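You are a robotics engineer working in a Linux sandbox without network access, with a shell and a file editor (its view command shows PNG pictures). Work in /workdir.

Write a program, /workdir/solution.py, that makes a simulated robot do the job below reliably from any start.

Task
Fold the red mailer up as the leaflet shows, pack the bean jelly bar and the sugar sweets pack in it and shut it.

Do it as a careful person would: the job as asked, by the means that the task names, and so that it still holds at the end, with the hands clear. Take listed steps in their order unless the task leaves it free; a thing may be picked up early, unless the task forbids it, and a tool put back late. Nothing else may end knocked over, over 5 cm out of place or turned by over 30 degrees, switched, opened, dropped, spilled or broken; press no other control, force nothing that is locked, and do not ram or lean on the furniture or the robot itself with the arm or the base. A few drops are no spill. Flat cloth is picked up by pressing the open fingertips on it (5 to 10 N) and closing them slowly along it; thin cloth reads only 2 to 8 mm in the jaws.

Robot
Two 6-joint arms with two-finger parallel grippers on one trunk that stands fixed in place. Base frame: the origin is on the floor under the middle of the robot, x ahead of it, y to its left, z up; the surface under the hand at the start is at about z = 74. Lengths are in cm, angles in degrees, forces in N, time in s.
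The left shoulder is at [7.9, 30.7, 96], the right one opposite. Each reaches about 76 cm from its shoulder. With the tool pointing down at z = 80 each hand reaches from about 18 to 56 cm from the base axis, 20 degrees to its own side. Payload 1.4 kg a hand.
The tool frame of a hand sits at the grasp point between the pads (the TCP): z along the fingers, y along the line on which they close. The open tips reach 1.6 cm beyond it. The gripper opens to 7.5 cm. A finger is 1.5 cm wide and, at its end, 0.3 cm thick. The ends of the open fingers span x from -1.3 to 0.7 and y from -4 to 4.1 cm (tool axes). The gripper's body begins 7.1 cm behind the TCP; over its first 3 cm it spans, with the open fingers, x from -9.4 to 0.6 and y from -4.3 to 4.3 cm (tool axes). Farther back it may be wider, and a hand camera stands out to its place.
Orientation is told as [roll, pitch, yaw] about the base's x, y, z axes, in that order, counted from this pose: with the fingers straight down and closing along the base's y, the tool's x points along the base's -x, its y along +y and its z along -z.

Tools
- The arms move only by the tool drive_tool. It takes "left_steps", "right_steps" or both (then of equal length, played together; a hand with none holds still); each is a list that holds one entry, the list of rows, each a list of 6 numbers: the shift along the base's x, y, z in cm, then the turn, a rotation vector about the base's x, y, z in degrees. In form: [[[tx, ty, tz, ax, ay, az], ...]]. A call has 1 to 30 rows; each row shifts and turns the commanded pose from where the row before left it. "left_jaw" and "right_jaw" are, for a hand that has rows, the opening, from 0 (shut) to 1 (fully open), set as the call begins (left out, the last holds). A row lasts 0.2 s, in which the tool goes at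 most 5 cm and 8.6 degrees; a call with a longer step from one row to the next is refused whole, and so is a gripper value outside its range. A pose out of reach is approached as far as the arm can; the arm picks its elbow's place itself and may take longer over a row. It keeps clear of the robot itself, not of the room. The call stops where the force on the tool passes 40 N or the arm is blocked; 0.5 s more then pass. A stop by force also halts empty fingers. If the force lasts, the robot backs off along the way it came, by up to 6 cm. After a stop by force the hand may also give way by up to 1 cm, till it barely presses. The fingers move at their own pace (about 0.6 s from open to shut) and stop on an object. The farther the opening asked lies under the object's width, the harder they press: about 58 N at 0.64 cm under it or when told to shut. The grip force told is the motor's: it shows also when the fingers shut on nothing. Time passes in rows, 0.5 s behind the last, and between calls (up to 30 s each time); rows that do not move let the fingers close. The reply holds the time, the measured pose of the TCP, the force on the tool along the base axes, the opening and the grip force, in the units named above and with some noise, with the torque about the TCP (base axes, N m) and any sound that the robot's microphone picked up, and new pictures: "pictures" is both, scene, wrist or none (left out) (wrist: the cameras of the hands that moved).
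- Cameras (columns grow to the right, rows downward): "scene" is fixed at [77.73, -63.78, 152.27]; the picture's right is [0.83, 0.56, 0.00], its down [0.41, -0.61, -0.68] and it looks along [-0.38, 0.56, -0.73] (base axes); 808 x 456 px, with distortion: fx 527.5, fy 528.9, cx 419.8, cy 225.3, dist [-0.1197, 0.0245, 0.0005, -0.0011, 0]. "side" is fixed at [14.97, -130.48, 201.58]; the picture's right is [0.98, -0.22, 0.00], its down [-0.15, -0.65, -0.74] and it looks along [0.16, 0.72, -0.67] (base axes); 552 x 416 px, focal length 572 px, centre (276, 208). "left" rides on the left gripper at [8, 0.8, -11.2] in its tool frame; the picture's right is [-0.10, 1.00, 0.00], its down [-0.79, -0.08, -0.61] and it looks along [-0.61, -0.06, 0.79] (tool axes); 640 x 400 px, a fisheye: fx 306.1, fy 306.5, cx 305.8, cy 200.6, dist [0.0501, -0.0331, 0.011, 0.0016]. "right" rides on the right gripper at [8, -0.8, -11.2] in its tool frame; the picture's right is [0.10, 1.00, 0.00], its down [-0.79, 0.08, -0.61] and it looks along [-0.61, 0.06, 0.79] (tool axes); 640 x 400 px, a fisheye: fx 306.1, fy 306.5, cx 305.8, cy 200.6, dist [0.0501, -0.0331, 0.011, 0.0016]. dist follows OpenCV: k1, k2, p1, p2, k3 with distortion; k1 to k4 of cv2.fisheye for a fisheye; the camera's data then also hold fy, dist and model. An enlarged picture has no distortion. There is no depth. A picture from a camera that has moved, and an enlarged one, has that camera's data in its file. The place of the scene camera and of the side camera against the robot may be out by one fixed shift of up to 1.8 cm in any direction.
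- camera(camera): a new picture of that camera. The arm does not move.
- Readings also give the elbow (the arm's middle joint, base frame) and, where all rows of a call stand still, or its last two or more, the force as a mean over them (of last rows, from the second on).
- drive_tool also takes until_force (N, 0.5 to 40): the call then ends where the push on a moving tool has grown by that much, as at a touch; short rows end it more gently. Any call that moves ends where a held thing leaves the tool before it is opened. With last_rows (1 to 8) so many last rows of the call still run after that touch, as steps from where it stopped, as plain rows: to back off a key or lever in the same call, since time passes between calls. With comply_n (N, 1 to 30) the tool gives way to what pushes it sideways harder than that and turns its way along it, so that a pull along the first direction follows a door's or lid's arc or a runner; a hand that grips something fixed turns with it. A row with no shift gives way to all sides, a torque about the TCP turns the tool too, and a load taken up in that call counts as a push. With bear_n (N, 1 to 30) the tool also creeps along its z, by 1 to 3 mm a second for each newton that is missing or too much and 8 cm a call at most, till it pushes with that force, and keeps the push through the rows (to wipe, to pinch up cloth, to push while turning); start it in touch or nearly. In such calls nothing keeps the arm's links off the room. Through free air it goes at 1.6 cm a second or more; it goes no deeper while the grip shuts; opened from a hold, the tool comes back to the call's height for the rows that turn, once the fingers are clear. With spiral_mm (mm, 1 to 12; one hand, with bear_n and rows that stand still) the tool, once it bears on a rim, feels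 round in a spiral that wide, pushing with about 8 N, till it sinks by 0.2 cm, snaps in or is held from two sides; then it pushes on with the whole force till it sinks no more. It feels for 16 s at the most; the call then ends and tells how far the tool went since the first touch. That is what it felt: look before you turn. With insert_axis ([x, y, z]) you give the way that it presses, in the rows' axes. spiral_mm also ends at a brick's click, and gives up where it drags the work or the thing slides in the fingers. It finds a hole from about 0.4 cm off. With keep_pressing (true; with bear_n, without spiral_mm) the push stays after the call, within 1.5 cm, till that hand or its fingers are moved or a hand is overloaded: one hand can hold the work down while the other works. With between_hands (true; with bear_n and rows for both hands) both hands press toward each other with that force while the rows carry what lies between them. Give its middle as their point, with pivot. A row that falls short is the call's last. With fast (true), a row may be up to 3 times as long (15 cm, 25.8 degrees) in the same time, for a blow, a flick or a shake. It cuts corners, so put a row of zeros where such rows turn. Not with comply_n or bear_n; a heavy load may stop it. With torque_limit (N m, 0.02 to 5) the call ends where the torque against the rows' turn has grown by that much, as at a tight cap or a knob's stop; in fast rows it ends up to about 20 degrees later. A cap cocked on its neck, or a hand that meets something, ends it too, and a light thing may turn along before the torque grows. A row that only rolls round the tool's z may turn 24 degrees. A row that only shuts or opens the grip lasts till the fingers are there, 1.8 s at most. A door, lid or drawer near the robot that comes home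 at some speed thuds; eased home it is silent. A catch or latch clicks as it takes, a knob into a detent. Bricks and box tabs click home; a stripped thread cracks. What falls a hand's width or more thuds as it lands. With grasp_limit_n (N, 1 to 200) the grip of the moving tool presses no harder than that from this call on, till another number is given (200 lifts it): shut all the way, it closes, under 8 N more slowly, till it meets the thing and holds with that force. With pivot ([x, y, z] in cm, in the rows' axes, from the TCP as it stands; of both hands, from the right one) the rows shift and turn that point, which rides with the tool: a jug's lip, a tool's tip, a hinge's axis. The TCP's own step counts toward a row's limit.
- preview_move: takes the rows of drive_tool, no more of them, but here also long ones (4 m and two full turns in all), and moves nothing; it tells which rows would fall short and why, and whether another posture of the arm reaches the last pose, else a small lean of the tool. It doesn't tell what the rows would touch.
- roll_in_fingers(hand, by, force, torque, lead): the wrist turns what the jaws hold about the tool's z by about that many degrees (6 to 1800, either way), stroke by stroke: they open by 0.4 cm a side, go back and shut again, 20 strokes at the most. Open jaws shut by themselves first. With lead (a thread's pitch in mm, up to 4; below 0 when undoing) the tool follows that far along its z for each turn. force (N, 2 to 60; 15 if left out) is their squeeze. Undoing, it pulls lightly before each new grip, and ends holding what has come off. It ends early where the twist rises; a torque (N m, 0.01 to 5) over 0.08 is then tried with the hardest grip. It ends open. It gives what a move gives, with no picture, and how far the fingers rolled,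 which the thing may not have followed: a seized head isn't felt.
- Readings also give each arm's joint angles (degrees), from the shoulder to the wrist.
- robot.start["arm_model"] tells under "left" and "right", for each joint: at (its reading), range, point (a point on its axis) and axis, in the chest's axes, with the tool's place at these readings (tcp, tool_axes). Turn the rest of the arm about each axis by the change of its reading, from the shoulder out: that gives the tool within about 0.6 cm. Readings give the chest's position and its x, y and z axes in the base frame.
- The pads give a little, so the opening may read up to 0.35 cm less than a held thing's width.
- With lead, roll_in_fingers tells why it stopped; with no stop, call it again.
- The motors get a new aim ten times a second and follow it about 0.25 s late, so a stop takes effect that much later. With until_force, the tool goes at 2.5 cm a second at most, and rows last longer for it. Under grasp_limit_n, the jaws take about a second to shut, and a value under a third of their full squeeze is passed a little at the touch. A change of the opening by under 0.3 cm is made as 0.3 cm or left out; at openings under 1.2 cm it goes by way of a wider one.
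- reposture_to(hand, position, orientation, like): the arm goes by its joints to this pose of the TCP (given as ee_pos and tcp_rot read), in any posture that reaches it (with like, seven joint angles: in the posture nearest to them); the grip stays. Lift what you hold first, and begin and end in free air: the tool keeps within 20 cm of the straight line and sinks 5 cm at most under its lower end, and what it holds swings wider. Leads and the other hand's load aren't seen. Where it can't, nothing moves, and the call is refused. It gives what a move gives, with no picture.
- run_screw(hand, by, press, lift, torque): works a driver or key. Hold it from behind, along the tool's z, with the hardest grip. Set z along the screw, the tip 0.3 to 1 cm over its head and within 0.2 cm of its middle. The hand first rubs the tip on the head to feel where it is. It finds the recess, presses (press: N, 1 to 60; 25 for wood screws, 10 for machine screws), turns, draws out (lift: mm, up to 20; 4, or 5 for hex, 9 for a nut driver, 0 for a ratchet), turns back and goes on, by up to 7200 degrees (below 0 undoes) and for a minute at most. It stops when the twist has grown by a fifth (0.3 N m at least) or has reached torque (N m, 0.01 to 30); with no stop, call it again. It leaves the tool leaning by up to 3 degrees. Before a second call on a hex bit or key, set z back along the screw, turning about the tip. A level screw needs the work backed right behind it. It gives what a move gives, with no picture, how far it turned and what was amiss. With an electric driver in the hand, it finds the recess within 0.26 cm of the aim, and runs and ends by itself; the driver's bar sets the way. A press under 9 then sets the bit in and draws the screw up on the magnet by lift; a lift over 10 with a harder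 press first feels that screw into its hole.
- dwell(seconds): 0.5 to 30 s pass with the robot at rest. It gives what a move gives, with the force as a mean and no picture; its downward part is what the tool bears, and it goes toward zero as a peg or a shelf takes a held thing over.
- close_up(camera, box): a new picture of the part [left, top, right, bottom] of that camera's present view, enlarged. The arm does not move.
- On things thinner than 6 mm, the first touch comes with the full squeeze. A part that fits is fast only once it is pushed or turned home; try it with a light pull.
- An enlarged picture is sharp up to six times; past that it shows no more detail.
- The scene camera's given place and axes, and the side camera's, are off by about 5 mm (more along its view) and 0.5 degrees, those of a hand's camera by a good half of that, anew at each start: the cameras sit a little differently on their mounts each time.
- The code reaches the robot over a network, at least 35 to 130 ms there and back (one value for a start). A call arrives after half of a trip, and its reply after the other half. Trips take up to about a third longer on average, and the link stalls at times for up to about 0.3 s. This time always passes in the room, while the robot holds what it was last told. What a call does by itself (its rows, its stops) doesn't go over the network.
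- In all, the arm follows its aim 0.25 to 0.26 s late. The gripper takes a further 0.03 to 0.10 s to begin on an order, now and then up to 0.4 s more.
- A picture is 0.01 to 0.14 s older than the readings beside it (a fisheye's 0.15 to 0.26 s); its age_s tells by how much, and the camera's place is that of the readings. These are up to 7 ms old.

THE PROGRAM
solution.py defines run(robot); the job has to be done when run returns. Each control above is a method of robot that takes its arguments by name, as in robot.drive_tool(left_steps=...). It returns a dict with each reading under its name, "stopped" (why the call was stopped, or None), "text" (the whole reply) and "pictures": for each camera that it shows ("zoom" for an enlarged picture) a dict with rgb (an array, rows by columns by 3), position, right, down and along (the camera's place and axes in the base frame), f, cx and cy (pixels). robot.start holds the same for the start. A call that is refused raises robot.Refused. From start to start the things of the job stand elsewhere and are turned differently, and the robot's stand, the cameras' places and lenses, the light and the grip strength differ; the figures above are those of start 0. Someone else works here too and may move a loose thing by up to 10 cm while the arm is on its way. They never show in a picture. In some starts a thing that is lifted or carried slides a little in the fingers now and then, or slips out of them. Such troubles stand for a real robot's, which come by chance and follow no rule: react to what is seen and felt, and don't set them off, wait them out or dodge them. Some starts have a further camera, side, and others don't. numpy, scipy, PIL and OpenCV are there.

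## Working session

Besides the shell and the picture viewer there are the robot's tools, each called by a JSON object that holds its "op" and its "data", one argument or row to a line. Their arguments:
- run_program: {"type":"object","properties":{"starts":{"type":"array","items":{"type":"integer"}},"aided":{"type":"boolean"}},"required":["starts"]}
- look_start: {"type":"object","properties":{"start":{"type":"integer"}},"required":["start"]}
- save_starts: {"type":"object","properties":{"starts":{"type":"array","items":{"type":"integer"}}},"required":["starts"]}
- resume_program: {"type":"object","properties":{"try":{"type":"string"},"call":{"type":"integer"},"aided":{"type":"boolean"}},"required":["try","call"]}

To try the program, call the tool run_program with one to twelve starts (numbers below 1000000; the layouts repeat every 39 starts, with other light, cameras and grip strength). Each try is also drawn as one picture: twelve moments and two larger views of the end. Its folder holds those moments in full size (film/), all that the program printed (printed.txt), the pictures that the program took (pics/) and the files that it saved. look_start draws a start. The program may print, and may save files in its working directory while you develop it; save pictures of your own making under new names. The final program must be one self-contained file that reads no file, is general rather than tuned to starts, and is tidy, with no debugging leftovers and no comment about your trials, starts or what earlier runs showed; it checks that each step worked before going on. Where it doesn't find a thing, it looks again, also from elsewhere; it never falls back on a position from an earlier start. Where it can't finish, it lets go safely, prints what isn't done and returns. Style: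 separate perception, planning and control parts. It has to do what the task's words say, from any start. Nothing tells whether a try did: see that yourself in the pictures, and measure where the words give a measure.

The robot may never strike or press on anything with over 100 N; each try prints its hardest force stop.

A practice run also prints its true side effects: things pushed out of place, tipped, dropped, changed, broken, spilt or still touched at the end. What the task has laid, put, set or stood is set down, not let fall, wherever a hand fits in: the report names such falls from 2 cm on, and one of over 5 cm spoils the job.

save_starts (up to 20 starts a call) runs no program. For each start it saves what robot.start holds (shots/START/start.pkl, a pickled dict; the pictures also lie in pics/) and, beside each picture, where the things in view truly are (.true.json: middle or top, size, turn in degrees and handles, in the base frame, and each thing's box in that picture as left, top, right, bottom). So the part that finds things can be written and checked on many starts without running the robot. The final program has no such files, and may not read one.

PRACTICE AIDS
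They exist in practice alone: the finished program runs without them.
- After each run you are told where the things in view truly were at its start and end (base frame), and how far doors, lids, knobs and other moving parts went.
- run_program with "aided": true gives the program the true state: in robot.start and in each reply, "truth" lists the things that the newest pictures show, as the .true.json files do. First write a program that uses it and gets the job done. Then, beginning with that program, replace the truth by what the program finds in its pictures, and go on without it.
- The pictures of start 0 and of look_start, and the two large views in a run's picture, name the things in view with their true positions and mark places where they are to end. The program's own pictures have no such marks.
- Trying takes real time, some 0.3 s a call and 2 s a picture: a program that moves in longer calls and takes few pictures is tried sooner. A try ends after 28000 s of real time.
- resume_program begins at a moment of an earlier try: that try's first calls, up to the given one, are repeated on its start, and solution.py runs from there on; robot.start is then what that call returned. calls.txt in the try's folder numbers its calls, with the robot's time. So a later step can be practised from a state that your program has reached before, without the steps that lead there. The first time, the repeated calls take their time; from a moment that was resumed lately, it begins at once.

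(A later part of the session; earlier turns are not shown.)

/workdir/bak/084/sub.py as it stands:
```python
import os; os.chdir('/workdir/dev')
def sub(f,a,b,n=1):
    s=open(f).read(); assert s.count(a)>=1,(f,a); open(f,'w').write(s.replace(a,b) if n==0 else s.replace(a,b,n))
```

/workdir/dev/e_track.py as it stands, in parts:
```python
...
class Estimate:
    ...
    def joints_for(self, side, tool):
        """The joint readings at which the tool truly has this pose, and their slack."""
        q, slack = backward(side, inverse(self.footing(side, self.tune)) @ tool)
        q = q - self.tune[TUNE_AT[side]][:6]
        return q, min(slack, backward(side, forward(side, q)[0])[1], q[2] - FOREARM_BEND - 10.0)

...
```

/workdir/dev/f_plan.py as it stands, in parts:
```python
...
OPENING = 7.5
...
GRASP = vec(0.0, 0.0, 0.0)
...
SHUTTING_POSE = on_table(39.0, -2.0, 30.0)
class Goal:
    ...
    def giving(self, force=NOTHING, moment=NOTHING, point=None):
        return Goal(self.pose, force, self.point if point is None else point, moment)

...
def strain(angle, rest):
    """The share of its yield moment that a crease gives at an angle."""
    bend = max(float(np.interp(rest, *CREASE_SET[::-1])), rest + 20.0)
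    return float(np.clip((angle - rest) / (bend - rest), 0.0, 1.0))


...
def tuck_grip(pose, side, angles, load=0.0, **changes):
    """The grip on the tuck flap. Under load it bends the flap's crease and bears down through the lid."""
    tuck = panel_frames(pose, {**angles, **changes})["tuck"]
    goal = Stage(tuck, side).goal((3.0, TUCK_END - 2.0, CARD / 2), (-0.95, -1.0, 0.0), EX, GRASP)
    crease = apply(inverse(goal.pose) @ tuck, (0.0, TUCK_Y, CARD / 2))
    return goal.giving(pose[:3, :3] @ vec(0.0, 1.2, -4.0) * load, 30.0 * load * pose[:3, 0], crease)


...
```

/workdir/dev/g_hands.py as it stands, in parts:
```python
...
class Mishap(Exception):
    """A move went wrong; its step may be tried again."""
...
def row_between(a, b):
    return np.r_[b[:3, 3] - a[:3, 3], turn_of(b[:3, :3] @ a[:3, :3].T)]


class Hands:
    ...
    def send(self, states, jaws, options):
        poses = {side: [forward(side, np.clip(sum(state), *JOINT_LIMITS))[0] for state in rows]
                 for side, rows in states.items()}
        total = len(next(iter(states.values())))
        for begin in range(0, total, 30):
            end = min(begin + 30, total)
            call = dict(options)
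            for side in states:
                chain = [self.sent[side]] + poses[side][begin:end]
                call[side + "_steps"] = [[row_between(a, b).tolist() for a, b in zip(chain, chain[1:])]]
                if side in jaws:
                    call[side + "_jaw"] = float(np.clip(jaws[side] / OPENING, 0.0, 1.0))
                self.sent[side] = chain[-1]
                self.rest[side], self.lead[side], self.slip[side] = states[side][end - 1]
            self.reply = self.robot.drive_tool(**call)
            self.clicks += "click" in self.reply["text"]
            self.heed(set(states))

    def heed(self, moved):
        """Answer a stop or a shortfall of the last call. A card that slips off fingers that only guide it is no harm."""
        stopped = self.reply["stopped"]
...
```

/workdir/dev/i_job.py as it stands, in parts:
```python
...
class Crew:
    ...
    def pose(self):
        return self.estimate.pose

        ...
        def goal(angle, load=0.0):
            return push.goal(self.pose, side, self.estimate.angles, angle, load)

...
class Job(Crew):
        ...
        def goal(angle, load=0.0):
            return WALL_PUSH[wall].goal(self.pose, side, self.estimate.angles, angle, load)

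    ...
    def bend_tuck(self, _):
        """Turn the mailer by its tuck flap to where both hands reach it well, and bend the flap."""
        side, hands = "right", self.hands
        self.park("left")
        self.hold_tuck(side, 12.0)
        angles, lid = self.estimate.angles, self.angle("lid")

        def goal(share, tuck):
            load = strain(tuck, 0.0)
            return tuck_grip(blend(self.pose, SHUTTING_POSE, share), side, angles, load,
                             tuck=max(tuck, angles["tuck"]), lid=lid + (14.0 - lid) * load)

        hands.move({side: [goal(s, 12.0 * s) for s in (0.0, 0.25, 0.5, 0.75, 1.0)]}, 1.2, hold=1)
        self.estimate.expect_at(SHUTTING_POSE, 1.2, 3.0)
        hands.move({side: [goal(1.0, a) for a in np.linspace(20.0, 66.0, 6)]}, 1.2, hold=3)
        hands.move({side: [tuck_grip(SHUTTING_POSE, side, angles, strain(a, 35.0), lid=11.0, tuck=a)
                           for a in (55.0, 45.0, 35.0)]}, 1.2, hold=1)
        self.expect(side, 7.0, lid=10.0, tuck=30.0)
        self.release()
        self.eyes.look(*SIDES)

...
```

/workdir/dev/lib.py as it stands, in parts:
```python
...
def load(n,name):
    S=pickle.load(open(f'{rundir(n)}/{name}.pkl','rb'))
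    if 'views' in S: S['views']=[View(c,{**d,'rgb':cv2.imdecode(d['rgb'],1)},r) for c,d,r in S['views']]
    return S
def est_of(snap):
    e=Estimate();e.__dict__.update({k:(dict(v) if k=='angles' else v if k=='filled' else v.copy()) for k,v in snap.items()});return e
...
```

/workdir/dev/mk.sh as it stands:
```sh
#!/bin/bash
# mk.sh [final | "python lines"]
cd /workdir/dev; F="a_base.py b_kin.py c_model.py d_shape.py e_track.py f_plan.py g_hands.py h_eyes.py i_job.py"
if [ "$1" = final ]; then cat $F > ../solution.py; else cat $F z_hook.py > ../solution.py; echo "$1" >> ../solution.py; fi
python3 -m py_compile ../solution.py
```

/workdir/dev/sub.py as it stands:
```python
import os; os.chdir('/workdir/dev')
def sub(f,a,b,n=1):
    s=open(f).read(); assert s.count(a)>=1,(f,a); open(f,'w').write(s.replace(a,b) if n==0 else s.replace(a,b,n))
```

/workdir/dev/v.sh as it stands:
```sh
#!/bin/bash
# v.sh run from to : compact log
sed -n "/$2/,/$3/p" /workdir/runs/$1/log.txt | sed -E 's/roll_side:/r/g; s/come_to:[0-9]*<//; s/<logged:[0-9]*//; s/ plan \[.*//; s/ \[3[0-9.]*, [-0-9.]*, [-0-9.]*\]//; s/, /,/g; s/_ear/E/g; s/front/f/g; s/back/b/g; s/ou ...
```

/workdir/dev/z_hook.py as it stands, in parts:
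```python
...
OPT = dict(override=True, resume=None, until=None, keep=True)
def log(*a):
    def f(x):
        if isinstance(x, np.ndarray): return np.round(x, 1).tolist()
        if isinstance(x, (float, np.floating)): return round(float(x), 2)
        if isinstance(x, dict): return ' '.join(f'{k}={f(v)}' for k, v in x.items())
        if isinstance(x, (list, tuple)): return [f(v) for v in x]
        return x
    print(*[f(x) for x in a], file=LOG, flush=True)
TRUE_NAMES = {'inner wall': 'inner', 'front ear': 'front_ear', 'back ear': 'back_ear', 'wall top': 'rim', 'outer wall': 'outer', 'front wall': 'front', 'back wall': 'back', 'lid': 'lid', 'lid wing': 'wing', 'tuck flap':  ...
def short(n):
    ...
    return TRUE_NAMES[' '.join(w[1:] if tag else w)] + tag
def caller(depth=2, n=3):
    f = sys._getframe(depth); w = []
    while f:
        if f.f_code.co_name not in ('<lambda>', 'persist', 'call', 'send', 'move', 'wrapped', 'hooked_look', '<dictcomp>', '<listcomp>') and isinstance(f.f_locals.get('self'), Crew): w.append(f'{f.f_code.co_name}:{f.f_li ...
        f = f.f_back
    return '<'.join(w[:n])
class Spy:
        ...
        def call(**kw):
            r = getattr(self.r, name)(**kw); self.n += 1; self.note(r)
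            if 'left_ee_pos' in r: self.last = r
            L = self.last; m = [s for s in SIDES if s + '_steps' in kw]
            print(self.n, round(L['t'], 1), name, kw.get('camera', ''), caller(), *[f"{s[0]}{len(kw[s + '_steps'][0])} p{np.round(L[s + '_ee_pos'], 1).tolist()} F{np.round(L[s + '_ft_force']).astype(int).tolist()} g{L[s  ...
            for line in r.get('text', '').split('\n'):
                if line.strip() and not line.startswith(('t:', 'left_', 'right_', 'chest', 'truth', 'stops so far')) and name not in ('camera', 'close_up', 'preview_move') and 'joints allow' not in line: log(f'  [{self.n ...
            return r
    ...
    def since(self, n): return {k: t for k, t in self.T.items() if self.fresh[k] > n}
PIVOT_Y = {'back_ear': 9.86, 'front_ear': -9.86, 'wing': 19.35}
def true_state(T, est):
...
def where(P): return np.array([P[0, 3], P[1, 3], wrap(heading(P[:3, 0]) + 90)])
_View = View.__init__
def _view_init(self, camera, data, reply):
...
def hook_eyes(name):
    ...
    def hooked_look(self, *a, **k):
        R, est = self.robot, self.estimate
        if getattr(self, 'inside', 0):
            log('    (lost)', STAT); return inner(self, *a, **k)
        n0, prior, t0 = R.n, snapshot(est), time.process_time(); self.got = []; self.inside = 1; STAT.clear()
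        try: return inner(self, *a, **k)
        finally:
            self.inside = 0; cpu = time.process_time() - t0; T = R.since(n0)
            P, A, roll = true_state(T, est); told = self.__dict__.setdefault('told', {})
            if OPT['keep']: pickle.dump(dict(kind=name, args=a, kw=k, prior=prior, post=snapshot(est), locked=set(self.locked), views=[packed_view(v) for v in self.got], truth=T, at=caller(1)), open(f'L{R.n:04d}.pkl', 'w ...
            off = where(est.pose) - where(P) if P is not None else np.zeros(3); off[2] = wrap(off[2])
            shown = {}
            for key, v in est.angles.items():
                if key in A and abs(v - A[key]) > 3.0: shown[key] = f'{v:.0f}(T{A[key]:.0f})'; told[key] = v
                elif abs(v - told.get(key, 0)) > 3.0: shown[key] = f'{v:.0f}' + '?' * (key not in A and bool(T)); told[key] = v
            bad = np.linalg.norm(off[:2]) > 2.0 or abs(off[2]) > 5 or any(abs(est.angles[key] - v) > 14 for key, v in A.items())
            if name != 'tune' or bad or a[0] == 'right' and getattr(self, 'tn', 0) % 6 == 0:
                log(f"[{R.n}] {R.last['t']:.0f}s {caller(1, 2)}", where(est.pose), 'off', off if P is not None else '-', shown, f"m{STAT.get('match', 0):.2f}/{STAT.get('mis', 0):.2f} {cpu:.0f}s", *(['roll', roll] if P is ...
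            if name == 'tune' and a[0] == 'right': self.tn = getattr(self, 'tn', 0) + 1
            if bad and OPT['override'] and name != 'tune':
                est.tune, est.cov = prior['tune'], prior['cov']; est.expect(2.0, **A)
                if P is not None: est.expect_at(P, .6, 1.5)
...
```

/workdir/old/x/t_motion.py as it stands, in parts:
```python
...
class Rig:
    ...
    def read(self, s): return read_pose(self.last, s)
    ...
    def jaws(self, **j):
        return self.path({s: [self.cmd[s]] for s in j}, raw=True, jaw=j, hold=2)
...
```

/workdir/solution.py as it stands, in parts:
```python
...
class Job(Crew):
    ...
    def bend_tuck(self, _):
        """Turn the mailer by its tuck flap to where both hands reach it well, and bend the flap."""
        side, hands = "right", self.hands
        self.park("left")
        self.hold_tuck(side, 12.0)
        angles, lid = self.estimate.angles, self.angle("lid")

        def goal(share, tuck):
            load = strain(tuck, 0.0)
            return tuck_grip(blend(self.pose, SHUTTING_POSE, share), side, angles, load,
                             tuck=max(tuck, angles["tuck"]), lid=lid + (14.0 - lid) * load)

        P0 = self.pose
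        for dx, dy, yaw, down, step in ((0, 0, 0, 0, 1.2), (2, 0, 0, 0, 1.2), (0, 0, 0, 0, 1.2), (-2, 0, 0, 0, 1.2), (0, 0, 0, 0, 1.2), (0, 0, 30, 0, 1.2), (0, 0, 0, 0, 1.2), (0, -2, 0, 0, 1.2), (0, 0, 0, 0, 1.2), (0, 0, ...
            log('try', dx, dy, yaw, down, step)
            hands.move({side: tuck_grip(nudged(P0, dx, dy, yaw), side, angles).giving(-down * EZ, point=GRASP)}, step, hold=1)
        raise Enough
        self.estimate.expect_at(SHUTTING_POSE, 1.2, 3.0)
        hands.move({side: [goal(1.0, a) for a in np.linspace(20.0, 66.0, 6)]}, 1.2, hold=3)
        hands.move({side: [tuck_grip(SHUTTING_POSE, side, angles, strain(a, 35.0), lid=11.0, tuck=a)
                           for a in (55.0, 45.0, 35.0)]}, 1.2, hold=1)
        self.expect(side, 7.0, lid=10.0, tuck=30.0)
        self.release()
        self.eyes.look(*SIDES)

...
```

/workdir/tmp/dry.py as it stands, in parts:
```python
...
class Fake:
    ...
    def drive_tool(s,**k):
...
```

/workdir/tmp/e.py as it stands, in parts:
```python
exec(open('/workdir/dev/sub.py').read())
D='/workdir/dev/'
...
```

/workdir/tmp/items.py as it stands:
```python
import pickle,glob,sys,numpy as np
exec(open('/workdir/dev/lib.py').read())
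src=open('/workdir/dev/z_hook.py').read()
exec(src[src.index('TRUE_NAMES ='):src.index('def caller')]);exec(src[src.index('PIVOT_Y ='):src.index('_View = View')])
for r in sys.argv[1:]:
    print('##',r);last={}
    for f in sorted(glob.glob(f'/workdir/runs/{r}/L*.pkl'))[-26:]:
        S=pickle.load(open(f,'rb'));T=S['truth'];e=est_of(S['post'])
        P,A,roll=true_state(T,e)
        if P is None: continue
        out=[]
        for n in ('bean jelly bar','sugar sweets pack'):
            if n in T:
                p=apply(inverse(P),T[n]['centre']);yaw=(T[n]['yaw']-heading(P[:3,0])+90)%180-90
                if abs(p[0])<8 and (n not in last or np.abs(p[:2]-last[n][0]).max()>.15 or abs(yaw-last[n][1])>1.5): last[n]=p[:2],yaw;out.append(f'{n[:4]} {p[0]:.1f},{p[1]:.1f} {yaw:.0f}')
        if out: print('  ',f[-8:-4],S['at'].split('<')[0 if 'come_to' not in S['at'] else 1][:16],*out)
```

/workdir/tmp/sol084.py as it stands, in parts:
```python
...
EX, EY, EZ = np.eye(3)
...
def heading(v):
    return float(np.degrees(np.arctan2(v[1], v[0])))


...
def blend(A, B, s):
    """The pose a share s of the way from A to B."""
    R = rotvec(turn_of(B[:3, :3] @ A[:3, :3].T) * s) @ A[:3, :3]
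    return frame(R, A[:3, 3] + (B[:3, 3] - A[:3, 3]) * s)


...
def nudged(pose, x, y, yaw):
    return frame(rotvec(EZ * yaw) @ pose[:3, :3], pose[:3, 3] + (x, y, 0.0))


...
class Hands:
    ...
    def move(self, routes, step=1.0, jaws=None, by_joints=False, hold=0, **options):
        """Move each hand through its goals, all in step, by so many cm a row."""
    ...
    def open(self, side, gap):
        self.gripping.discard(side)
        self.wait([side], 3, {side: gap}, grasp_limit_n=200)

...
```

```bash
cd /workdir; dev/v.sh 088_start2 '^' ENDX 250 | sed -E 's/(rim|i)[LR]=[0-9]+\(T[0-9]+\) ?//g'; python3 tmp/items.py 088_start2
```

```text
[2] fold_sides:2138 off [-0.6,0.1,0.5] f=89? b=89? fER=90 bER=90 oR=90 fEL=90 bEL=90 oL=90 
== [571] lay the sugar sweets pack in #0
  [572] suga right 0.84 [44.6,-39.2,0.0] true [44.1,-38.7,74.9] 0.0 0 
  [574] suga right 0.89 [44.7,-39.4,0.0] true [44.1,-38.7,74.9] 0.0 0 
[581] lay_in:2153 g5.17 at[22.0,-6.6,2.0] [-0.0,-0.02] oR=90 rimR=82 iR=97 bER=90 fER=90 b=89 f=89 fEL=90 rimL=80 bean=[-0.1,3.0,1.2,-1,0] miss [-0.0,0.2,0.2] F [-0.7,2.9,-2.6]
[584] lay_in:2154 
[587] lay_in:2157 g5.17 at[0.1,-2.5,7.7] [0.0,-0.02] oL=90 bEL=90 iL=99 bean=[-0.1,3.0,1.2,-1,0] suga=[-0.2,-2.6,8.3,-1,1] miss [-0.1,0.2,0.2] F [3.4,-3.9,-0.1]
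[590] lay_in:2158 g5.17 at[0.1,-1.9,1.4] [0.0,-0.02] bean=[-0.1,3.1,1.2,0,0] suga=[-0.1,-2.1,2.0,0,1] miss [-0.1,0.6,-0.0] F [-4.0,4.0,-0.7]
[595] set_down:1822 g5.17 at[0.1,-1.4,1.0] [0.0,-0.02] bean=[-0.1,3.4,1.2,-1,0] suga=[-0.2,-1.9,1.7,-1,2] miss [-0.1,0.1,-0.2] F [0.1,-0.9,2.3]
[599] lay_in:2161 g5.87 at[0.1,-6.5,8.3] [-0.0,-0.02] bean=[-0.1,4.0,1.2,-1,0] suga=[-0.2,-1.7,1.2,-2,0] miss [-0.1,0.1,0.1] F [-2.8,3.8,0.0]
  [600] suga right 0.61 true [37.3,0.2,75.2] 89.0 0 
[604] lay_in:2165 
== [604] bend the right wing #0
[608] grip_card:1717 
[617] fold:1727 
[639] fold:1736<fold_wing:2181 wingR=91 
== [639] bend the left wing #0
[649] grip_card:1717 
[658] fold:1727 
[681] fold:1736<fold_wing:2181 lid=-3 wingL=84(T88) 
== [681] bend the tuck flap #0
[693] bend_tuck:2202 [40.4,-1.7,29.6] lid=12? tuck=24? 
== [693] bring the lid down #0
[697] lower_lid:2219 [40.2,-1.6,29.5] 
[709] lower_lid:2229 [40.4,-1.5,29.6] lid=45? wingR=92(T88) 
== [709] crease the tuck flap #0
[713] b_up:2237 [40.2,-1.6,29.4] wingR=92(T88) 
[721] crease_tuck:2253 [40.3,-1.5,29.8] 
[733] crease_tuck:2261 [40.9,-1.3,31.8] lid=41 tuck=52 
== [733] tuck the lid in #0
[737] tuck_in:2272 [41.2,-1.5,31.8] 
[762] tuck_in:2288 [40.7,-1.7,33.8] lid=89? tuck=89? wingL=90 
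END 762 calls 1324.8 s; real 402 cpu 15
## 088_start2
   0002 fold_sides:2138 bean -0.1,3.0 -1
   0604 lay_in:2165 bean -0.1,4.0 -1 suga -0.2,-1.7 -2
   0693 bend_tuck:2202 bean -0.2,3.5 -3 suga -1.1,-2.7 -4
```

```bash
cd /workdir/dev; cp i_job.py /tmp/i_job.keep; python3 - <<'E'
exec(open('/workdir/dev/sub.py').read())
sub('i_job.py', """        hands.move({side: [goal(s, 12.0 * s) for s in (0.0, 0.25, 0.5, 0.75, 1.0)]}, 1.2, hold=1)
""", """        P0 = self.pose
        for dx, dy, yaw, down, step in ((0, 0, 0, 0, 1.2), (2, 0, 0, 0, 1.2), (0, 0, 0, 0, 1.2), (-2, 0, 0, 0, 1.2), (0, 0, 0, 0, 1.2), (0, 0, 30, 0, 1.2), (0, 0, 0, 0, 1.2), (0, -2, 0, 0, 1.2), (0, 0, 0, 0, 1.2), (0, 0, 30, 0, 0.3), (0, 0, 0, 0, 0.3), (0, 0, 30, -2, 1.2), (0, 0, 0, -2, 1.2)):
            log('try', dx, dy, yaw, down, step)
            hands.move({side: tuck_grip(nudged(P0, dx, dy, yaw), side, angles).giving(-down * EZ, point=GRASP)}, step, hold=1)
        raise Enough
""")
E
./mk.sh "OPT['override']=False; OPT['resume']=('/workdir/runs/088_start2/S0681.pkl','bend the tuck'); OPT['until']='bring the lid'; OPT['peek']=('bend_tuck',); OPT['cams']=('scene','side','left')"; cp /tmp/i_job.keep i_job.py; grep -n "" ../runs/088_start2/calls.txt | tail -2; grep -E "^(680|681|682) " ../runs/088_start2/where.txt | cut -c1-100; grep -n "close_up\|camera" ../runs/088_start2/calls.txt | sed -n 40,60p | cut -c1-100
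```

```text
763:763 1325.0 s camera
764:764 1325.1 s camera
680 1214.6 close_up side fold:1736<fold_wing:2181<logged:2448
681 1214.6 camera left fold:1736<fold_wing:2181<logged:2448
682 1219.2 drive_tool  travel:1648<park:1656<bend_tuck:2186 l16 p[29.7, 32.1, 96.8] F[3, 0, 2] g0.0 
80:80 114.5 s camera
85:85 126.4 s close_up
86:86 126.5 s close_up
87:87 126.5 s camera
88:88 126.6 s camera
90:90 128.7 s close_up
91:91 128.9 s close_up
92:92 129.0 s camera
93:93 129.1 s camera
100:100 143.3 s close_up
101:101 143.4 s close_up
102:102 143.5 s camera
103:103 143.6 s camera
105:105 145.9 s close_up
106:106 145.9 s close_up
107:107 146.0 s camera
108:108 146.1 s camera
110:110 148.0 s close_up
111:111 148.1 s close_up
112:112 148.2 s camera
113:113 148.2 s camera
```

{"op": "resume_program", "data": {
  "try": "088_start2",
  "call": 683,
  "aided": true
}}

```text
start 2: the program ran to its end; ended at 1234 s after 21 calls; force stops 0; side effects: gift right dust is still touched; picture: runs/089_start2/film.png
truly, at the start (base frame, cm): red mailer middle [35.8, 10.4, 74.1], turned -127.0 degrees; bean jelly bar middle [51.9, 41.3, 74.9], turned -161.0 degrees; red mailer inside top [36.1, 10.2, 74.3], turned -127.0 degrees; sugar sweets pack middle [34.2, -24.0, 74.9], turned -46.0 degrees; red mailer right outer wall middle [27.4, -0.8, 74.1], turned to 0.0 degrees (shut 90.0, open 0.0); red mailer right wall top middle [25.3, -3.6, 74.1], turned to 0.0 degrees (shut 90.0, open 0.0); red mailer right inner wall middle [23.3, -6.4, 74.1], turned to 0.0 degrees (shut 90.0, open 0.0); red mailer right back ear middle [35.5, -6.2, 74.1], turned to 0.0 degrees (shut 90.0, open 0.0); red mailer right front ear middle [20.0, 5.3, 74.1], turned to -0.0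 degrees (shut 90.0, open 0.0); red mailer back wall middle [43.6, 4.5, 74.1], turned to -0.0 degrees (shut 90.0, open 0.0); red mailer front wall middle [27.9, 16.2, 74.1], turned to 0.0 degrees (shut 90.0, open 0.0); red mailer right lid wing middle [44.3, -11.0, 74.1], turned to 0.0 degrees (shut 90.0, open 0.0); red mailer lid middle [51.4, -1.2, 74.1], turned to -0.0 degrees (shut 90.0, open 0.0); red mailer left outer wall middle [44.1, 21.6, 74.1], turned to 0.0 degrees (shut 90.0, open 0.0); red mailer left back ear middle [51.6, 15.4, 74.1], turned to 0.0 degrees (shut 90.0, open 0.0); red mailer left front ear middle [36.0, 27.0, 74.1], turned to -0.0 degrees (shut 90.0, open 0.0)
truly, at the end (base frame, cm): red mailer middle [38.7, -0.1, 74.1], turned -88.0 degrees; bean jelly bar middle [42.7, 0.0, 75.2], turned 91.0 degrees; red mailer inside top [39.1, -0.1, 74.3], turned -88.0 degrees; sugar sweets pack middle [37.0, 0.0, 75.2], turned 91.0 degrees; red mailer right lid wing middle [43.0, -9.9, 87.0], turned to 85.3 degrees (shut 90.0, open 0.0); red mailer tuck flap middle [44.6, 0.0, 96.2], turned to -0.6 degrees (shut 90.0, open 0.0); red mailer right wall top middle [39.0, -10.6, 80.5], turned to 82.6 degrees (shut 90.0, open 0.0); red mailer lid middle [45.0, 0.0, 86.9], turned to 3.0 degrees (shut 90.0, open 0.0); red mailer right back ear middle [42.7, -10.5, 77.2], turned to 89.6 degrees (shut 90.0, open 0.0); red mailer right inner wall middle [39.0, -10.3, 77.4], turned to 96.7 degrees (shut 90.0, open 0.0); red mailer right outer wall middle [39.1, -11.0, 77.3], turned to 89.6 degrees (shut 90.0, open 0.0); red mailer right front ear middle [35.4, -10.7, 77.2], turned to 89.6 degrees (shut 90.0, open 0.0); red mailer back wall middle [45.4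, 0.1, 77.3], turned to 90.0 degrees (shut 90.0, open 0.0); red mailer front wall middle [32.1, -0.3, 77.3], turned to 89.4 degrees (shut 90.0, open 0.0); red mailer left lid wing middle [42.4, 9.8, 87.0], turned to 87.6 degrees (shut 90.0, open 0.0); red mailer left wall top middle [38.5, 10.4, 80.5], turned to 80.4 degrees (shut 90.0, open 0.0)
truly, parts that move: red mailer right outer wall turns from 90 (shut) to 0 (open) degrees: 0 at the start, 0 to 89.6 on the way, 89.6 at the end; red mailer right wall top turns from 90 (shut) to 0 (open) degrees: 0 at the start, 0 to 82.6 on the way, 82.6 at the end; red mailer right inner wall turns from 90 (shut) to 0 (open) degrees: 0 at the start, 0 to 96.8 on the way, 96.7 at the end; red mailer right back ear turns from 90 (shut) to 0 (open) degrees: 0 at the start, 0 to 89.6 on the way, 89.6 at the end; red mailer right front ear turns from 90 (shut) to 0 (open) degrees: -0 at the start, -0 to 89.6 on the way, 89.6 at the end; red mailer back wall turns from 90 (shut) to 0 (open) degrees: -0 at the start, -0 to 90.8 on the way, 90 at the end; red mailer front wall turns from 90 (shut) to 0 (open) degrees: 0 at the start, 0 to 89.4 on the way, 89.4 at the end; red mailer right lid wing turns from 90 (shut) to 0 (open) degrees: 0 at the start, -1.1 to 166.7 on the way, 85.3 at the end
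Stopped (the mailer is not seen). Not done: fold the side walls, pack the sweets, bend the wings and the tuck flap, shut the lid.
CRASH
```

```bash
cd /workdir; tail -n +3 runs/089_start2/log.txt | sed -E 's/bend_tuck:[0-9]+ g[0-9.]+ at\[[^]]*\]//; s/ miss.*//; s/(outer|rim|inner|back_ear|front_ear|wing)[LR]=[0-9]+ //g' | paste - - | cut -c1-230
```

```text
[4] 1215s fold_sides:2138 [38.0, 0.0, 0.0] off [-0.8, 0.1, -1.8] front=89? back=89 lid=0(T-3) front_earR=90? rimR=87(T83) innerR=93(T97) wingR=0(T88) back_earL=90? rimL=87(T80) innerL=93(T99) wingL=0(T88) m0.62/0.26 2s BAD	Traceba
  File "solution.py", line 2308, in run	    step()
    ~~~~^^	  File "solution.py", line 2138, in fold_sides
    self.eyes.look(*SIDES)	    ~~~~~~~~~~~~~~^^^^^^^^
  File "solution.py", line 2397, in hooked_look	    try: return inner(self, *a, **k)
                ~~~~~^^^^^^^^^^^^^^^	  File "solution.py", line 1580, in look
    self.search(((12.0, 12.0), 45.0), ((20.0, 32.0), 180.0))	    ~~~~~~~~~~~^^^^^^^^^^^^^^^^^^^^^^^^^^^^^^^^^^^^^^^^^^^^^
  File "solution.py", line 2395, in hooked_look	    log('    (lost)', STAT); return inner(self, *a, **k)
                                    ~~~~~^^^^^^^^^^^^^^^	  File "solution.py", line 1588, in search
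    raise Mishap("the mailer is not seen")	<run_path>.Mishap: the mailer is not seen
	During handling of the above exception, another exception occurred:
	Traceback (most recent call last):
  File "solution.py", line 2467, in run	    try: _run(SPY)
         ~~~~^^^^^	  File "solution.py", line 2311, in run
  File "solution.py", line 1699, in back_off	    self.leave(side, min(OPENING, gap + 2.0) if gap > 0.1 else None)
    ~~~~~~~~~~^^^^^^^^^^^^^^^^^^^^^^^^^^^^^^^^^^^^^^^^^^^^^^^^^^^^^^	  File "solution.py", line 1679, in leave
  File "solution.py", line 2486, in _hmove	    _move(self, routes, *a, **k); f = sys._getframe(1)
    ~~~~~^^^^^^^^^^^^^^^^^^^^^^^	  File "solution.py", line 1393, in move
  File "solution.py", line 1428, in send	    self.reply = self.robot.drive_tool(**call)
                 ~~~~~~~~~~~~~~~~~~~~~^^^^^^^^	  File "solution.py", line 2346, in call
Refused: row 3 steps farther than a row can; nothing moved	
END 20 calls 1234.1 s; real 37 cpu 3	
```

```bash
cd /workdir/dev; python3 - <<'E'
exec(open('/workdir/dev/sub.py').read())
sub('g_hands.py', '''            call = dict(options)
            for side in states:
                chain = [self.sent[side]] + poses[side][begin:end]
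                call[side + "_steps"] = [[row_between(a, b).tolist() for a, b in zip(chain, chain[1:])]]
                if side in jaws:
                    call[side + "_jaw"] = float(np.clip(jaws[side] / OPENING, 0.0, 1.0))
                self.sent[side] = chain[-1]
                self.rest[side], self.lead[side], self.slip[side] = states[side][end - 1]
            self.reply = self.robot.drive_tool(**call)
''', '''            call = dict(options)
            for side in states:
                chain = [self.sent[side]] + poses[side][begin:end]
                call[side + "_steps"] = [[row_between(a, b).tolist() for a, b in zip(chain, chain[1:])]]
                if side in jaws:
                    call[side + "_jaw"] = float(np.clip(jaws[side] / OPENING, 0.0, 1.0))
            try:
                self.reply = self.robot.drive_tool(**call)
            except self.robot.Refused as refusal:
                raise Mishap(str(refusal)) from refusal
            for side in states:
                self.sent[side] = poses[side][end - 1]
                self.rest[side], self.lead[side], self.slip[side] = states[side][end - 1]
''')
sub('z_hook.py', '''        R, est = self.robot, self.estimate
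''', '''        R, est = self.robot, self.estimate
        if OPT['resume']: return
''')
E
cp i_job.py /tmp/i_job.keep; python3 - <<'E'
exec(open('/workdir/dev/sub.py').read())
sub('i_job.py', """        hands.move({side: [goal(s, 12.0 * s) for s in (0.0, 0.25, 0.5, 0.75, 1.0)]}, 1.2, hold=1)
""", """        P0 = self.pose
        for dx, dy, yaw, down, step in ((0, 0, 0, 0, 1.2), (2, 0, 0, 0, 1.2), (0, 0, 0, 0, 1.2), (-2, 0, 0, 0, 1.2), (0, 0, 0, 0, 1.2), (0, 0, 30, 0, 1.2), (0, 0, 0, 0, 1.2), (0, -2, 0, 0, 1.2), (0, 0, 0, 0, 1.2), (0, 0, 30, 0, 0.3), (0, 0, 0, 0, 0.3), (0, 0, 30, -2, 1.2), (0, 0, 0, -2, 1.2)):
            log('try', dx, dy, yaw, down, step)
            hands.move({side: tuck_grip(nudged(P0, dx, dy, yaw), side, angles).giving(-down * EZ, point=GRASP)}, step, hold=1)
        raise Enough
""")
E
./mk.sh "OPT['override']=False; OPT['resume']=('/workdir/runs/088_start2/S0681.pkl','bend the tuck'); OPT['until']='bring the lid'; OPT['peek']=('bend_tuck',); OPT['cams']=('scene','side','left')"; cp /tmp/i_job.keep i_job.py
```

```text
(no output)
```

{"op": "resume_program", "data": {
  "try": "088_start2",
  "call": 683,
  "aided": true
}}

```text
start 2: the program ran to its end; ended at 1276 s after 94 calls; force stops 0; side effects: gift right dust is still touched; picture: runs/090_start2/film.png
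truly, at the start (base frame, cm): red mailer middle [35.8, 10.4, 74.1], turned -127.0 degrees; bean jelly bar middle [51.9, 41.3, 74.9], turned -161.0 degrees; red mailer inside top [36.1, 10.2, 74.3], turned -127.0 degrees; sugar sweets pack middle [34.2, -24.0, 74.9], turned -46.0 degrees; red mailer right outer wall middle [27.4, -0.8, 74.1], turned to 0.0 degrees (shut 90.0, open 0.0); red mailer right wall top middle [25.3, -3.6, 74.1], turned to 0.0 degrees (shut 90.0, open 0.0); red mailer right inner wall middle [23.3, -6.4, 74.1], turned to 0.0 degrees (shut 90.0, open 0.0); red mailer right back ear middle [35.5, -6.2, 74.1], turned to 0.0 degrees (shut 90.0, open 0.0); red mailer right front ear middle [20.0, 5.3, 74.1], turned to -0.0 degrees (shut 90.0, open 0.0); red mailer back wall middle [43.6, 4.5, 74.1], turned to -0.0 degrees (shut 90.0, open 0.0); red mailer front wall middle [27.9, 16.2, 74.1], turned to 0.0 degrees (shut 90.0, open 0.0); red mailer right lid wing middle [44.3, -11.0, 74.1], turned to 0.0 degrees (shut 90.0, open 0.0); red mailer lid middle [51.4, -1.2, 74.1], turned to -0.0 degrees (shut 90.0, open 0.0); red mailer left outer wall middle [44.1, 21.6, 74.1], turned to 0.0 degrees (shut 90.0, open 0.0); red mailer left back ear middle [51.6, 15.4, 74.1], turned to 0.0 degrees (shut 90.0, open 0.0); red mailer left front ear middle [36.0, 27.0, 74.1], turned to -0.0 degrees (shut 90.0, open 0.0)
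truly, at the end (base frame, cm): red mailer middle [40.5, -1.9, 74.1], turned -43.0 degrees; bean jelly bar middle [43.4, 1.2, 75.2], turned 137.0 degrees; red mailer inside top [40.8, -1.6, 74.3], turned -43.0 degrees; sugar sweets pack middle [40.0, -2.3, 75.2], turned 137.0 degrees; red mailer right lid wing middle [51.5, -5.7, 87.2], turned to 66.5 degrees (shut 90.0, open 0.0); red mailer tuck flap middle [44.6, 2.5, 96.0], turned to 23.3 degrees (shut 90.0, open 0.0); red mailer lid middle [45.2, 3.2, 86.9], turned to -0.6 degrees (shut 90.0, open 0.0); red mailer right wall top middle [48.2, -9.1, 80.5], turned to 82.6 degrees (shut 90.0, open 0.0); red mailer right inner wall middle [47.9, -8.8, 77.4], turned to 96.7 degrees (shut 90.0, open 0.0); red mailer right outer wall middle [48.4, -9.3, 77.3], turned to 89.6 degrees (shut 90.0, open 0.0); red mailer back wall middle [45.1, 3.0, 77.3], turned to 89.1 degrees (shut 90.0, open 0.0); red mailer right front ear middle [45.7, -11.7, 77.2], turned to 89.6 degrees (shut 90.0, open 0.0); red mailer left lid wing middle [36.4, 8.1, 87.2], turned to 87.4 degrees (shut 90.0, open 0.0); red mailer front wall middle [36.0, -6.8, 77.3], turned to 89.5 degrees (shut 90.0, open 0.0); red mailer left wall top middle [32.8, 5.3, 80.5], turned to 80.4 degrees (shut 90.0, open 0.0); red mailer left inner wall middle [33.1, 5.0, 77.5], turned to 98.8 degrees (shut 90.0, open 0.0)
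truly, parts that move: red mailer right outer wall turns from 90 (shut) to 0 (open) degrees: 0 at the start, 0 to 89.6 on the way, 89.6 at the end; red mailer right wall top turns from 90 (shut) to 0 (open) degrees: 0 at the start, 0 to 82.6 on the way, 82.6 at the end; red mailer right inner wall turns from 90 (shut) to 0 (open) degrees: 0 at the start, 0 to 96.7 on the way, 96.7 at the end; red mailer right back ear turns from 90 (shut) to 0 (open) degrees: 0 at the start, 0 to 89.6 on the way, 89.6 at the end; red mailer right front ear turns from 90 (shut) to 0 (open) degrees: -0 at the start, -0 to 89.6 on the way, 89.6 at the end; red mailer back wall turns from 90 (shut) to 0 (open) degrees: -0 at the start, -0 to 90.5 on the way, 89.1 at the end; red mailer front wall turns from 90 (shut) to 0 (open) degrees: 0 at the start, 0 to 89.5 on the way, 89.5 at the end; red mailer right lid wing turns from 90 (shut) to 0 (open) degrees: 0 at the start, 0 to 88.3 on the way, 66.5 at the end
```

```bash
cd /workdir; tail -n +2 runs/090_start2/log.txt | sed -E 's/bend_tuck:[0-9]+ g[0-9.]+ at\[[^]]*\]//; s/ miss.*//; s/(outer|rim|inner|back_ear|front_ear|wing)[LR]=[0-9]+ //g' | paste - - | cut -c1-230
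```

```text
try 0 0 0 0 1.2	[686]  [38.7, -0.2, 1.4] [-0.0, 0.08] lid=-2 bean=[-0.1, 4.0, 1.3, 0, 0] suga=[-0.2, -1.7, 1.2, 0, 0]
try 2 0 0 0 1.2	[690]  [39.1, -0.1, 1.9] [-0.0, -0.02] back=88 floor=2 bean=[-0.0, 4.1, 1.3, -1, 2] suga=[-0.2, -1.7, 1.4, -1, 2]
try 0 0 0 0 1.2	[694]  [39.2, 0.0, 1.6] [-0.32, 0.06] back=89 floor=0 bean=[0.0, 4.0, 1.3, -1, 0] suga=[-0.1, -1.8, 1.2, -2, 0]
try -2 0 0 0 1.2	[698]  [38.7, -0.1, 1.1] [-0.0, -0.02] lid=1 tuck=-3 bean=[-0.0, 4.0, 1.2, -1, 0] suga=[-0.2, -1.8, 1.2, -1, 0]
try 0 0 0 0 1.2	[702]  [38.8, -0.1, 1.8] [-0.0, 0.08] lid=-2 bean=[-0.0, 3.9, 1.3, -1, 0] suga=[-0.2, -1.8, 1.2, -1, 0]
try 0 0 30 0 1.2	  [702] MISHAP row 3 steps farther than a row can; nothing moved bend_tuck:2202<logged:2457<_hpersist:2458
[711] 1234s _hpersist:2458<bend_lid_flaps:2216 [39.3, -0.4, 2.0] off [0.5, -0.3, 0.2] lid=0 tuck=-6(T-2) rimR=87(T83) innerR=93(T97) rimL=87(T80) innerL=93(T99) wingL=81(T88) m0.84/0.07 1s 	== [711] bend the tuck flap #1
[715] 1238s come_to:1666<grip_card:1721 [39.0, -0.5, 2.0] off [0.3, -0.4, 0.2] tuck=-7(T-2) rimR=87(T83) innerR=93(T97) rimL=87(T80) innerL=93(T99) wingL=79(T88) m0.80/0.05 1s 	[719] 1240s come_to:1666<grip_card:1721 [39.1, -0.4, 
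[723] 1242s come_to:1666<grip_card:1721 [39.1, -0.4, 2.0] off [0.3, -0.3, 0.3] tuck=-6(T-2) rimR=87(T83) innerR=93(T97) rimL=87(T80) innerL=93(T99) wingL=79(T88) m0.81/0.05 0s 	try 0 0 0 0 1.2
[730]  [38.5, -0.3, 1.4] [-0.0, 0.08] bean=[-0.1, 4.0, 1.3, 0, 0] suga=[-0.2, -1.7, 1.2, -1, 0]	try 2 0 0 0 1.2
[734]  [39.2, -0.1, 2.2] [0.16, 0.08] lid=-4 bean=[-0.1, 4.0, 1.3, 0, 1] suga=[-0.2, -1.7, 1.3, -1, 1]	try 0 0 0 0 1.2
[738]  [39.2, 0.0, 1.8] [-0.0, -0.02] lid=-2 bean=[-0.1, 3.9, 1.2, -1, 0] suga=[-0.2, -1.7, 1.2, -1, 0]	try -2 0 0 0 1.2
[742]  [38.7, -0.0, 1.4] [-0.0, 0.08] lid=1 tuck=-6 bean=[-0.0, 4.0, 1.3, 0, 0] suga=[-0.2, -1.7, 1.2, -1, 0]	try 0 0 0 0 1.2
[746]  [38.6, 0.0, 1.8] [-0.0, 0.08] lid=-2 bean=[0.0, 3.9, 1.3, -1, 0] suga=[-0.1, -1.7, 1.2, -1, 0]	try 0 0 30 0 1.2
[750]  [35.5, -2.2, 30.6] [-0.04, -0.03] back=57 lid=1 tuck=50 floor=33 bean=[-0.0, 5.3, 2.3, 0, 33] suga=[-0.2, 1.1, 4.9, 0, 33]	try 0 0 0 0 1.2
  [750] MISHAP row 1 steps farther than a row can; nothing moved bend_tuck:2202<logged:2457<_hpersist:2458	  [754] MISHAP row 1 steps farther than a row can; nothing moved travel:1652<park:1660<leave:1684
  [758] MISHAP row 1 steps farther than a row can; nothing moved travel:1652<park:1660<leave:1684	  [762] MISHAP row 1 steps farther than a row can; nothing moved travel:1652<park:1660<leave:1684
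    (lost) match=0.21	[770] 1275s _hpersist:2458<bend_lid_flaps:2216 [41.1, -2.4, 47.0] off [0.6, -0.5, -0.1] tuck=23 rimR=87(T83) innerR=93(T97) rimL=87(T80) innerL=93(T99) m0.78/0.07 1s 
== [770] until bring the lid down	END 770 calls 1275.2 s; real 123 cpu 6
```

```bash
cd /workdir; grep -n "def joints_for" -A16 dev/e_track.py; cat > tmp/q.py <<'E'
exec(open('/workdir/dev/lib.py').read())
S=pickle.load(open('/workdir/runs/088_start2/S0681.pkl','rb'));e=est_of(S['est']);P0=e.pose;print(P0[:2,3],heading(P0[:3,1]))
for yaw in (0,5,10,15,20,25,30):
    g=tuck_grip(nudged(P0,0,0,yaw),'right',e.angles);print(yaw,*e.joints_for('right',g.pose),g.pose[:3,3])
for s in (0,.25,.5,.75,1):
    g=tuck_grip(blend(P0,SHUTTING_POSE,s),'right',e.angles);print(s,*e.joints_for('right',g.pose))
E
python3 tmp/q.py; grep -E "^(70[0-9]|74[5-9]|75[0-5]) " runs/090_start2/where.txt | grep drive | cut -c1-170
```

```text
94:    def joints_for(self, side, tool):
95-        """The joint readings at which the tool truly has this pose, and their slack."""
96-        q, slack = backward(side, inverse(self.footing(side, self.tune)) @ tool)
97-        q = q - self.tune[TUNE_AT[side]][:6]
98-        return q, min(slack, backward(side, forward(side, q)[0])[1], q[2] - FOREARM_BEND - 10.0)
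99-
100-    def eye(self, view, tune=None):
101-        tune = self.tune if tune is None else tune
102-        t = tune[TUNE_AT[view.camera]][-6:]
103-        given = view.mount if view.camera in SIDES else view.pose
104-        pose = frame(rotvec(t[:3]) @ given[:3, :3], given[:3, 3] + t[3:])
105-        return self.tool(view.camera, view.joints[view.camera], tune) @ pose if view.camera in SIDES else pose
106-
107-    def screening_balls(self, view):
108-        """What may hide the card: the arms, and the things in the tray."""
109-        balls = [[*apply(self.pose, (x, y, 0.8)), 2.0] for x in np.arange(-6.0, 6.1, 2.0)
110-                 for y in np.arange(-4.0, 5.0, 2.9) if self.filled]
[39.19 -0.4 ] 1.8742583952780736
0 [ 23.22  41.35  54.74  69.14  47.4  -58.43] 14.74384194417624 [47.13 -3.14 97.14]
5 [ 23.69  47.6   43.53  77.97  46.23 -64.3 ] 7.104840327918183 [47.34 -2.44 97.14]
10 [ 24.26  57.82  24.15  91.13  45.39 -70.22] -3.129030515269264 [47.49 -1.72 97.14]
15 [ 24.91  63.6   13.85  99.72  44.86 -76.16] -11.716369123133802 [47.57 -0.99 97.14]
20 [ 25.64  64.32  13.85 103.06  44.64 -82.07] -15.064665793288256 [47.59 -0.26 97.14]
25 [ 26.44  65.01  13.85 106.39  44.73 -87.89] -21.946666153042464 [47.55  0.47 97.14]
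30 [ 27.3   65.66  13.85 109.63  45.09 -93.59] -28.482354358525406 [47.44  1.2  97.14]
0 [ 23.22  41.35  54.74  69.14  47.4  -58.43] 14.74384194417624
0.25 [ 23.5   50.01  39.05  82.04  45.78 -67.25] 4.709759222095897
0.5 [ 23.99  63.3   13.85 100.01  44.87 -76.14] -12.006661129613548
0.75 [ 24.66  64.24  13.85 105.12  44.66 -84.94] -17.120391683152206
1 [ 25.5   65.14  13.85 110.09  45.1  -93.48] -22.78893544952158
703 1227.1 drive_tool  back_off:1702<_hpersist:2458<bend_lid_flaps:2216 r1 p[46.2, -3.3, 97.2] F[0, 0, 0] g0.2 M[0.1, -0.0, -0.0]
704 1227.9 drive_tool  leave:1677<back_off:1703<_hpersist:2458 r1 p[46.2, -3.3, 97.2] F[2, 0, 0] g0.2 M[0.2, -0.0, -0.1]
705 1229.2 drive_tool  leave:1679<back_off:1703<_hpersist:2458 r3 p[46.2, -3.3, 97.2] F[2, -1, 1] g2.2 M[0.0, -0.0, -0.0]
706 1230.6 drive_tool  leave:1683<back_off:1703<_hpersist:2458 r4 p[47.1, -7.4, 101.4] F[-9, 0, -4] g2.2 M[-0.1, -0.0, -0.0]
707 1233.8 drive_tool  travel:1652<park:1660<leave:1684 r13 p[29.6, -31.4, 96.9] F[1, 0, 1] g2.2 M[0.0, 0.0, 0.0]
747 1258.0 drive_tool  bend_tuck:2202<logged:2457<_hpersist:2458 r8 p[50.5, 2.7, 93.8] F[1, -1, 7] g0.2 M[0.0, 0.2, -0.2]
751 1261.1 drive_tool  back_off:1702<_hpersist:2458<bend_lid_flaps:2216 r11 p[50.1, 2.5, 94.4] F[4, 1, 1] g0.21 M[-0.0, 0.2, 0.2]
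752 1261.8 drive_tool  leave:1677<back_off:1703<_hpersist:2458 r1 p[50.0, 2.4, 94.3] F[-2, -1, 0] g0.21 M[-0.1, 0.0, 0.1]
753 1263.2 drive_tool  leave:1679<back_off:1703<_hpersist:2458 r3 p[50.3, 2.6, 94.2] F[0, -1, 0] g2.21 M[0.0, 0.0, 0.0]
754 1264.6 drive_tool  leave:1683<back_off:1703<_hpersist:2458 r4 p[51.4, -1.0, 93.3] F[8, 2, 0] g2.21 M[0.0, 0.1, -0.0]
755 1266.2 drive_tool  back_off:1702<_hpersist:2458<bend_lid_flaps:2216 r5 p[51.1, -0.7, 93.5] F[-5, -2, 0] g2.21 M[-0.0, 0.0, 0.0]
```

```bash
cd /workdir; cat > tmp/q.py <<'E'
exec(open('/workdir/dev/lib.py').read())
src=open('/workdir/dev/z_hook.py').read()
exec(src[src.index('TRUE_NAMES ='):src.index('def caller')]);exec(src[src.index('PIVOT_Y ='):src.index('_View = View')])
for f in sorted(glob.glob('/workdir/runs/08[348]_*/S*.pkl')):
    S=pickle.load(open(f,'rb'))
    if not S['tag'].startswith('bend the tuck'): continue
    e=est_of(S['est']);P0=e.pose;A=e.angles;lid=A['lid']
    def goal(share,tuck):
        load=strain(tuck,0.)
        return tuck_grip(blend(P0,SHUTTING_POSE,share),'right',A,load,tuck=max(tuck,A['tuck']),lid=lid+(14-lid)*load)
    gs=[goal(s,12*s) for s in (0,.25,.5,.75,1)]+[goal(1,a) for a in (20,40,66)]
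    print(f[14:27],where(P0).round(1),round(lid),round(A['tuck']),[round(e.joints_for('right',g.pose)[1]) for g in gs],[round(e.joints_for('right',g.pose)[0][2]) for g in gs])
E
python3 tmp/q.py; python3 tmp/items.py $(ls runs | grep -E "^08[34]") | grep -E "##|lay_in.*suga|bend_tuck|fold" | paste -s | sed 's/##/\n/g' | sed -E 's/bean [-0-9.,]+ -?[0-9]+//g; s/\s+/ /g' | cut -c1-200
```

```text
083_start0/S0 [38.7  0.3  0.4] -4 2 [9, 9, 13, 15, 16, 20, 21, 24] [47, 47, 53, 60, 66, 99, 126, 147]
083_start27/S [38.6 -0.3  1.2] -2 2 [24, 22, 25, 25, 21, 21, 22, 21] [65, 63, 67, 71, 75, 104, 129, 150]
083_start9/S0 [39.3  0.3  2.2] -2 1 [17, 20, 24, 27, 21, 21, 23, 20] [58, 60, 66, 71, 76, 104, 130, 150]
084_start10/S [38.9  0.7  2. ] -3 -2 [13, 16, 21, 24, 21, 21, 22, 22] [52, 57, 62, 68, 73, 103, 129, 150]
084_start11/S [38.5  0.   1.4] -2 0 [16, 18, 19, 20, 20, 20, 22, 21] [57, 59, 63, 68, 72, 101, 127, 148]
084_start12/S [38.6  0.4  2.2] -3 -1 [14, 18, 22, 25, 21, 21, 22, 20] [54, 58, 64, 69, 74, 103, 129, 150]
084_start13/S [38.6 -0.2  1.8] -2 -2 [21, 24, 27, 28, 21, 21, 22, 20] [63, 65, 69, 73, 77, 105, 130, 151]
084_start2/S0 [38.8 -0.1  0.4] -3 1 [18, 19, 22, 24, 22, 21, 22, 22] [59, 60, 64, 69, 73, 103, 129, 150]
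084_start3/S0 [37.8 -0.6  3.2] -1 -1 [20, 23, 25, 26, 20, 20, 22, 21] [61, 64, 67, 70, 74, 102, 128, 149]
084_start4/S0 [39.   0.1  2.5] -2 1 [16, 19, 23, 25, 21, 21, 22, 19] [57, 60, 65, 70, 75, 104, 130, 150]
084_start5/S0 [39.3  0.3  2.8] -3 -1 [13, 17, 22, 25, 22, 22, 23, 22] [52, 58, 63, 69, 75, 104, 130, 150]
084_start6/S0 [39.   0.2  1.4] -2 -1 [19, 22, 27, 28, 22, 22, 23, 18] [61, 64, 68, 73, 77, 105, 131, 151]
084_start7/S0 [39.   1.4  5.8] 0 -1 [20, 25, 28, 30, 22, 22, 23, 16] [61, 66, 72, 77, 82, 107, 133, 153]
084_start8/S0 [39.2  0.6  1.7] -4 1 [8, 10, 15, 17, 19, 20, 21, 22] [46, 48, 55, 62, 69, 101, 127, 147]
088_start2/S0 [39.2 -0.4  1.9] -3 1 [15, 17, 21, 23, 22, 21, 22, 22] [55, 58, 63, 69, 74, 104, 129, 150]

 083_start0 0652 lay_in:2136 suga -0.4,-2.2 -1 0738 bend_tuck:2173 suga -1.1,-3.1 -2 
 083_start13 
 083_start27 0652 lay_in:2136 suga -0.1,-2.1 -1 0739 bend_tuck:2173 suga -1.1,-3.2 -4 
 083_start9 0635 lay_in:2136 suga -0.6,-2.0 -1 0724 bend_tuck:2173 suga -1.4,-2.9 -3 
 084_start1 
 084_start10 0554 lay_in:2148 suga 0.1,-2.0 -1 0646 bend_tuck:2185 suga -0.5,-2.9 -3 
 084_start11 0533 lay_in:2148 suga -0.2,-2.0 0 0620 bend_tuck:2185 suga -1.2,-2.9 -3 
 084_start12 0553 lay_in:2148 suga -0.3,-2.1 -1 0640 bend_tuck:2185 suga -1.2,-3.1 -4 
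 084_start13 0603 lay_in:2148 suga -0.4,-2.0 -1 0689 bend_tuck:2185 suga -1.3,-3.1 -4 
 084_start2 0591 lay_in:2148 suga -0.3,-2.2 -1 0676 bend_tuck:2185 suga -1.1,-3.2 -4 
 084_start3 0579 lay_in:2148 suga -0.6,-2.2 -1 0670 bend_tuck:2185 suga -1.2,-3.4 -4 
 084_start4 0565 lay_in:2148 suga -0.2,-2.0 -1 0653 bend_tuck:2185 suga -0.8,-3.0 -4 
 084_start5 0615 lay_in:2148 suga -0.4,-2.0 -1 0703 bend_tuck:2185 suga -1.1,-2.9 -2 
 084_start6 0614 lay_in:2148 suga -0.5,-2.0 -0 0701 bend_tuck:2185 suga -1.4,-3.1 -4 
 084_start7 0688 lay_in:2148 suga -0.4,-2.2 -0 0777 bend_tuck:2185 suga -0.6,-2.8 -2 
 084_start8 0570 lay_in:2148 suga -0.0,-2.1 -1 0657 bend_tuck:2185 suga -1.0,-3.1 -4
```

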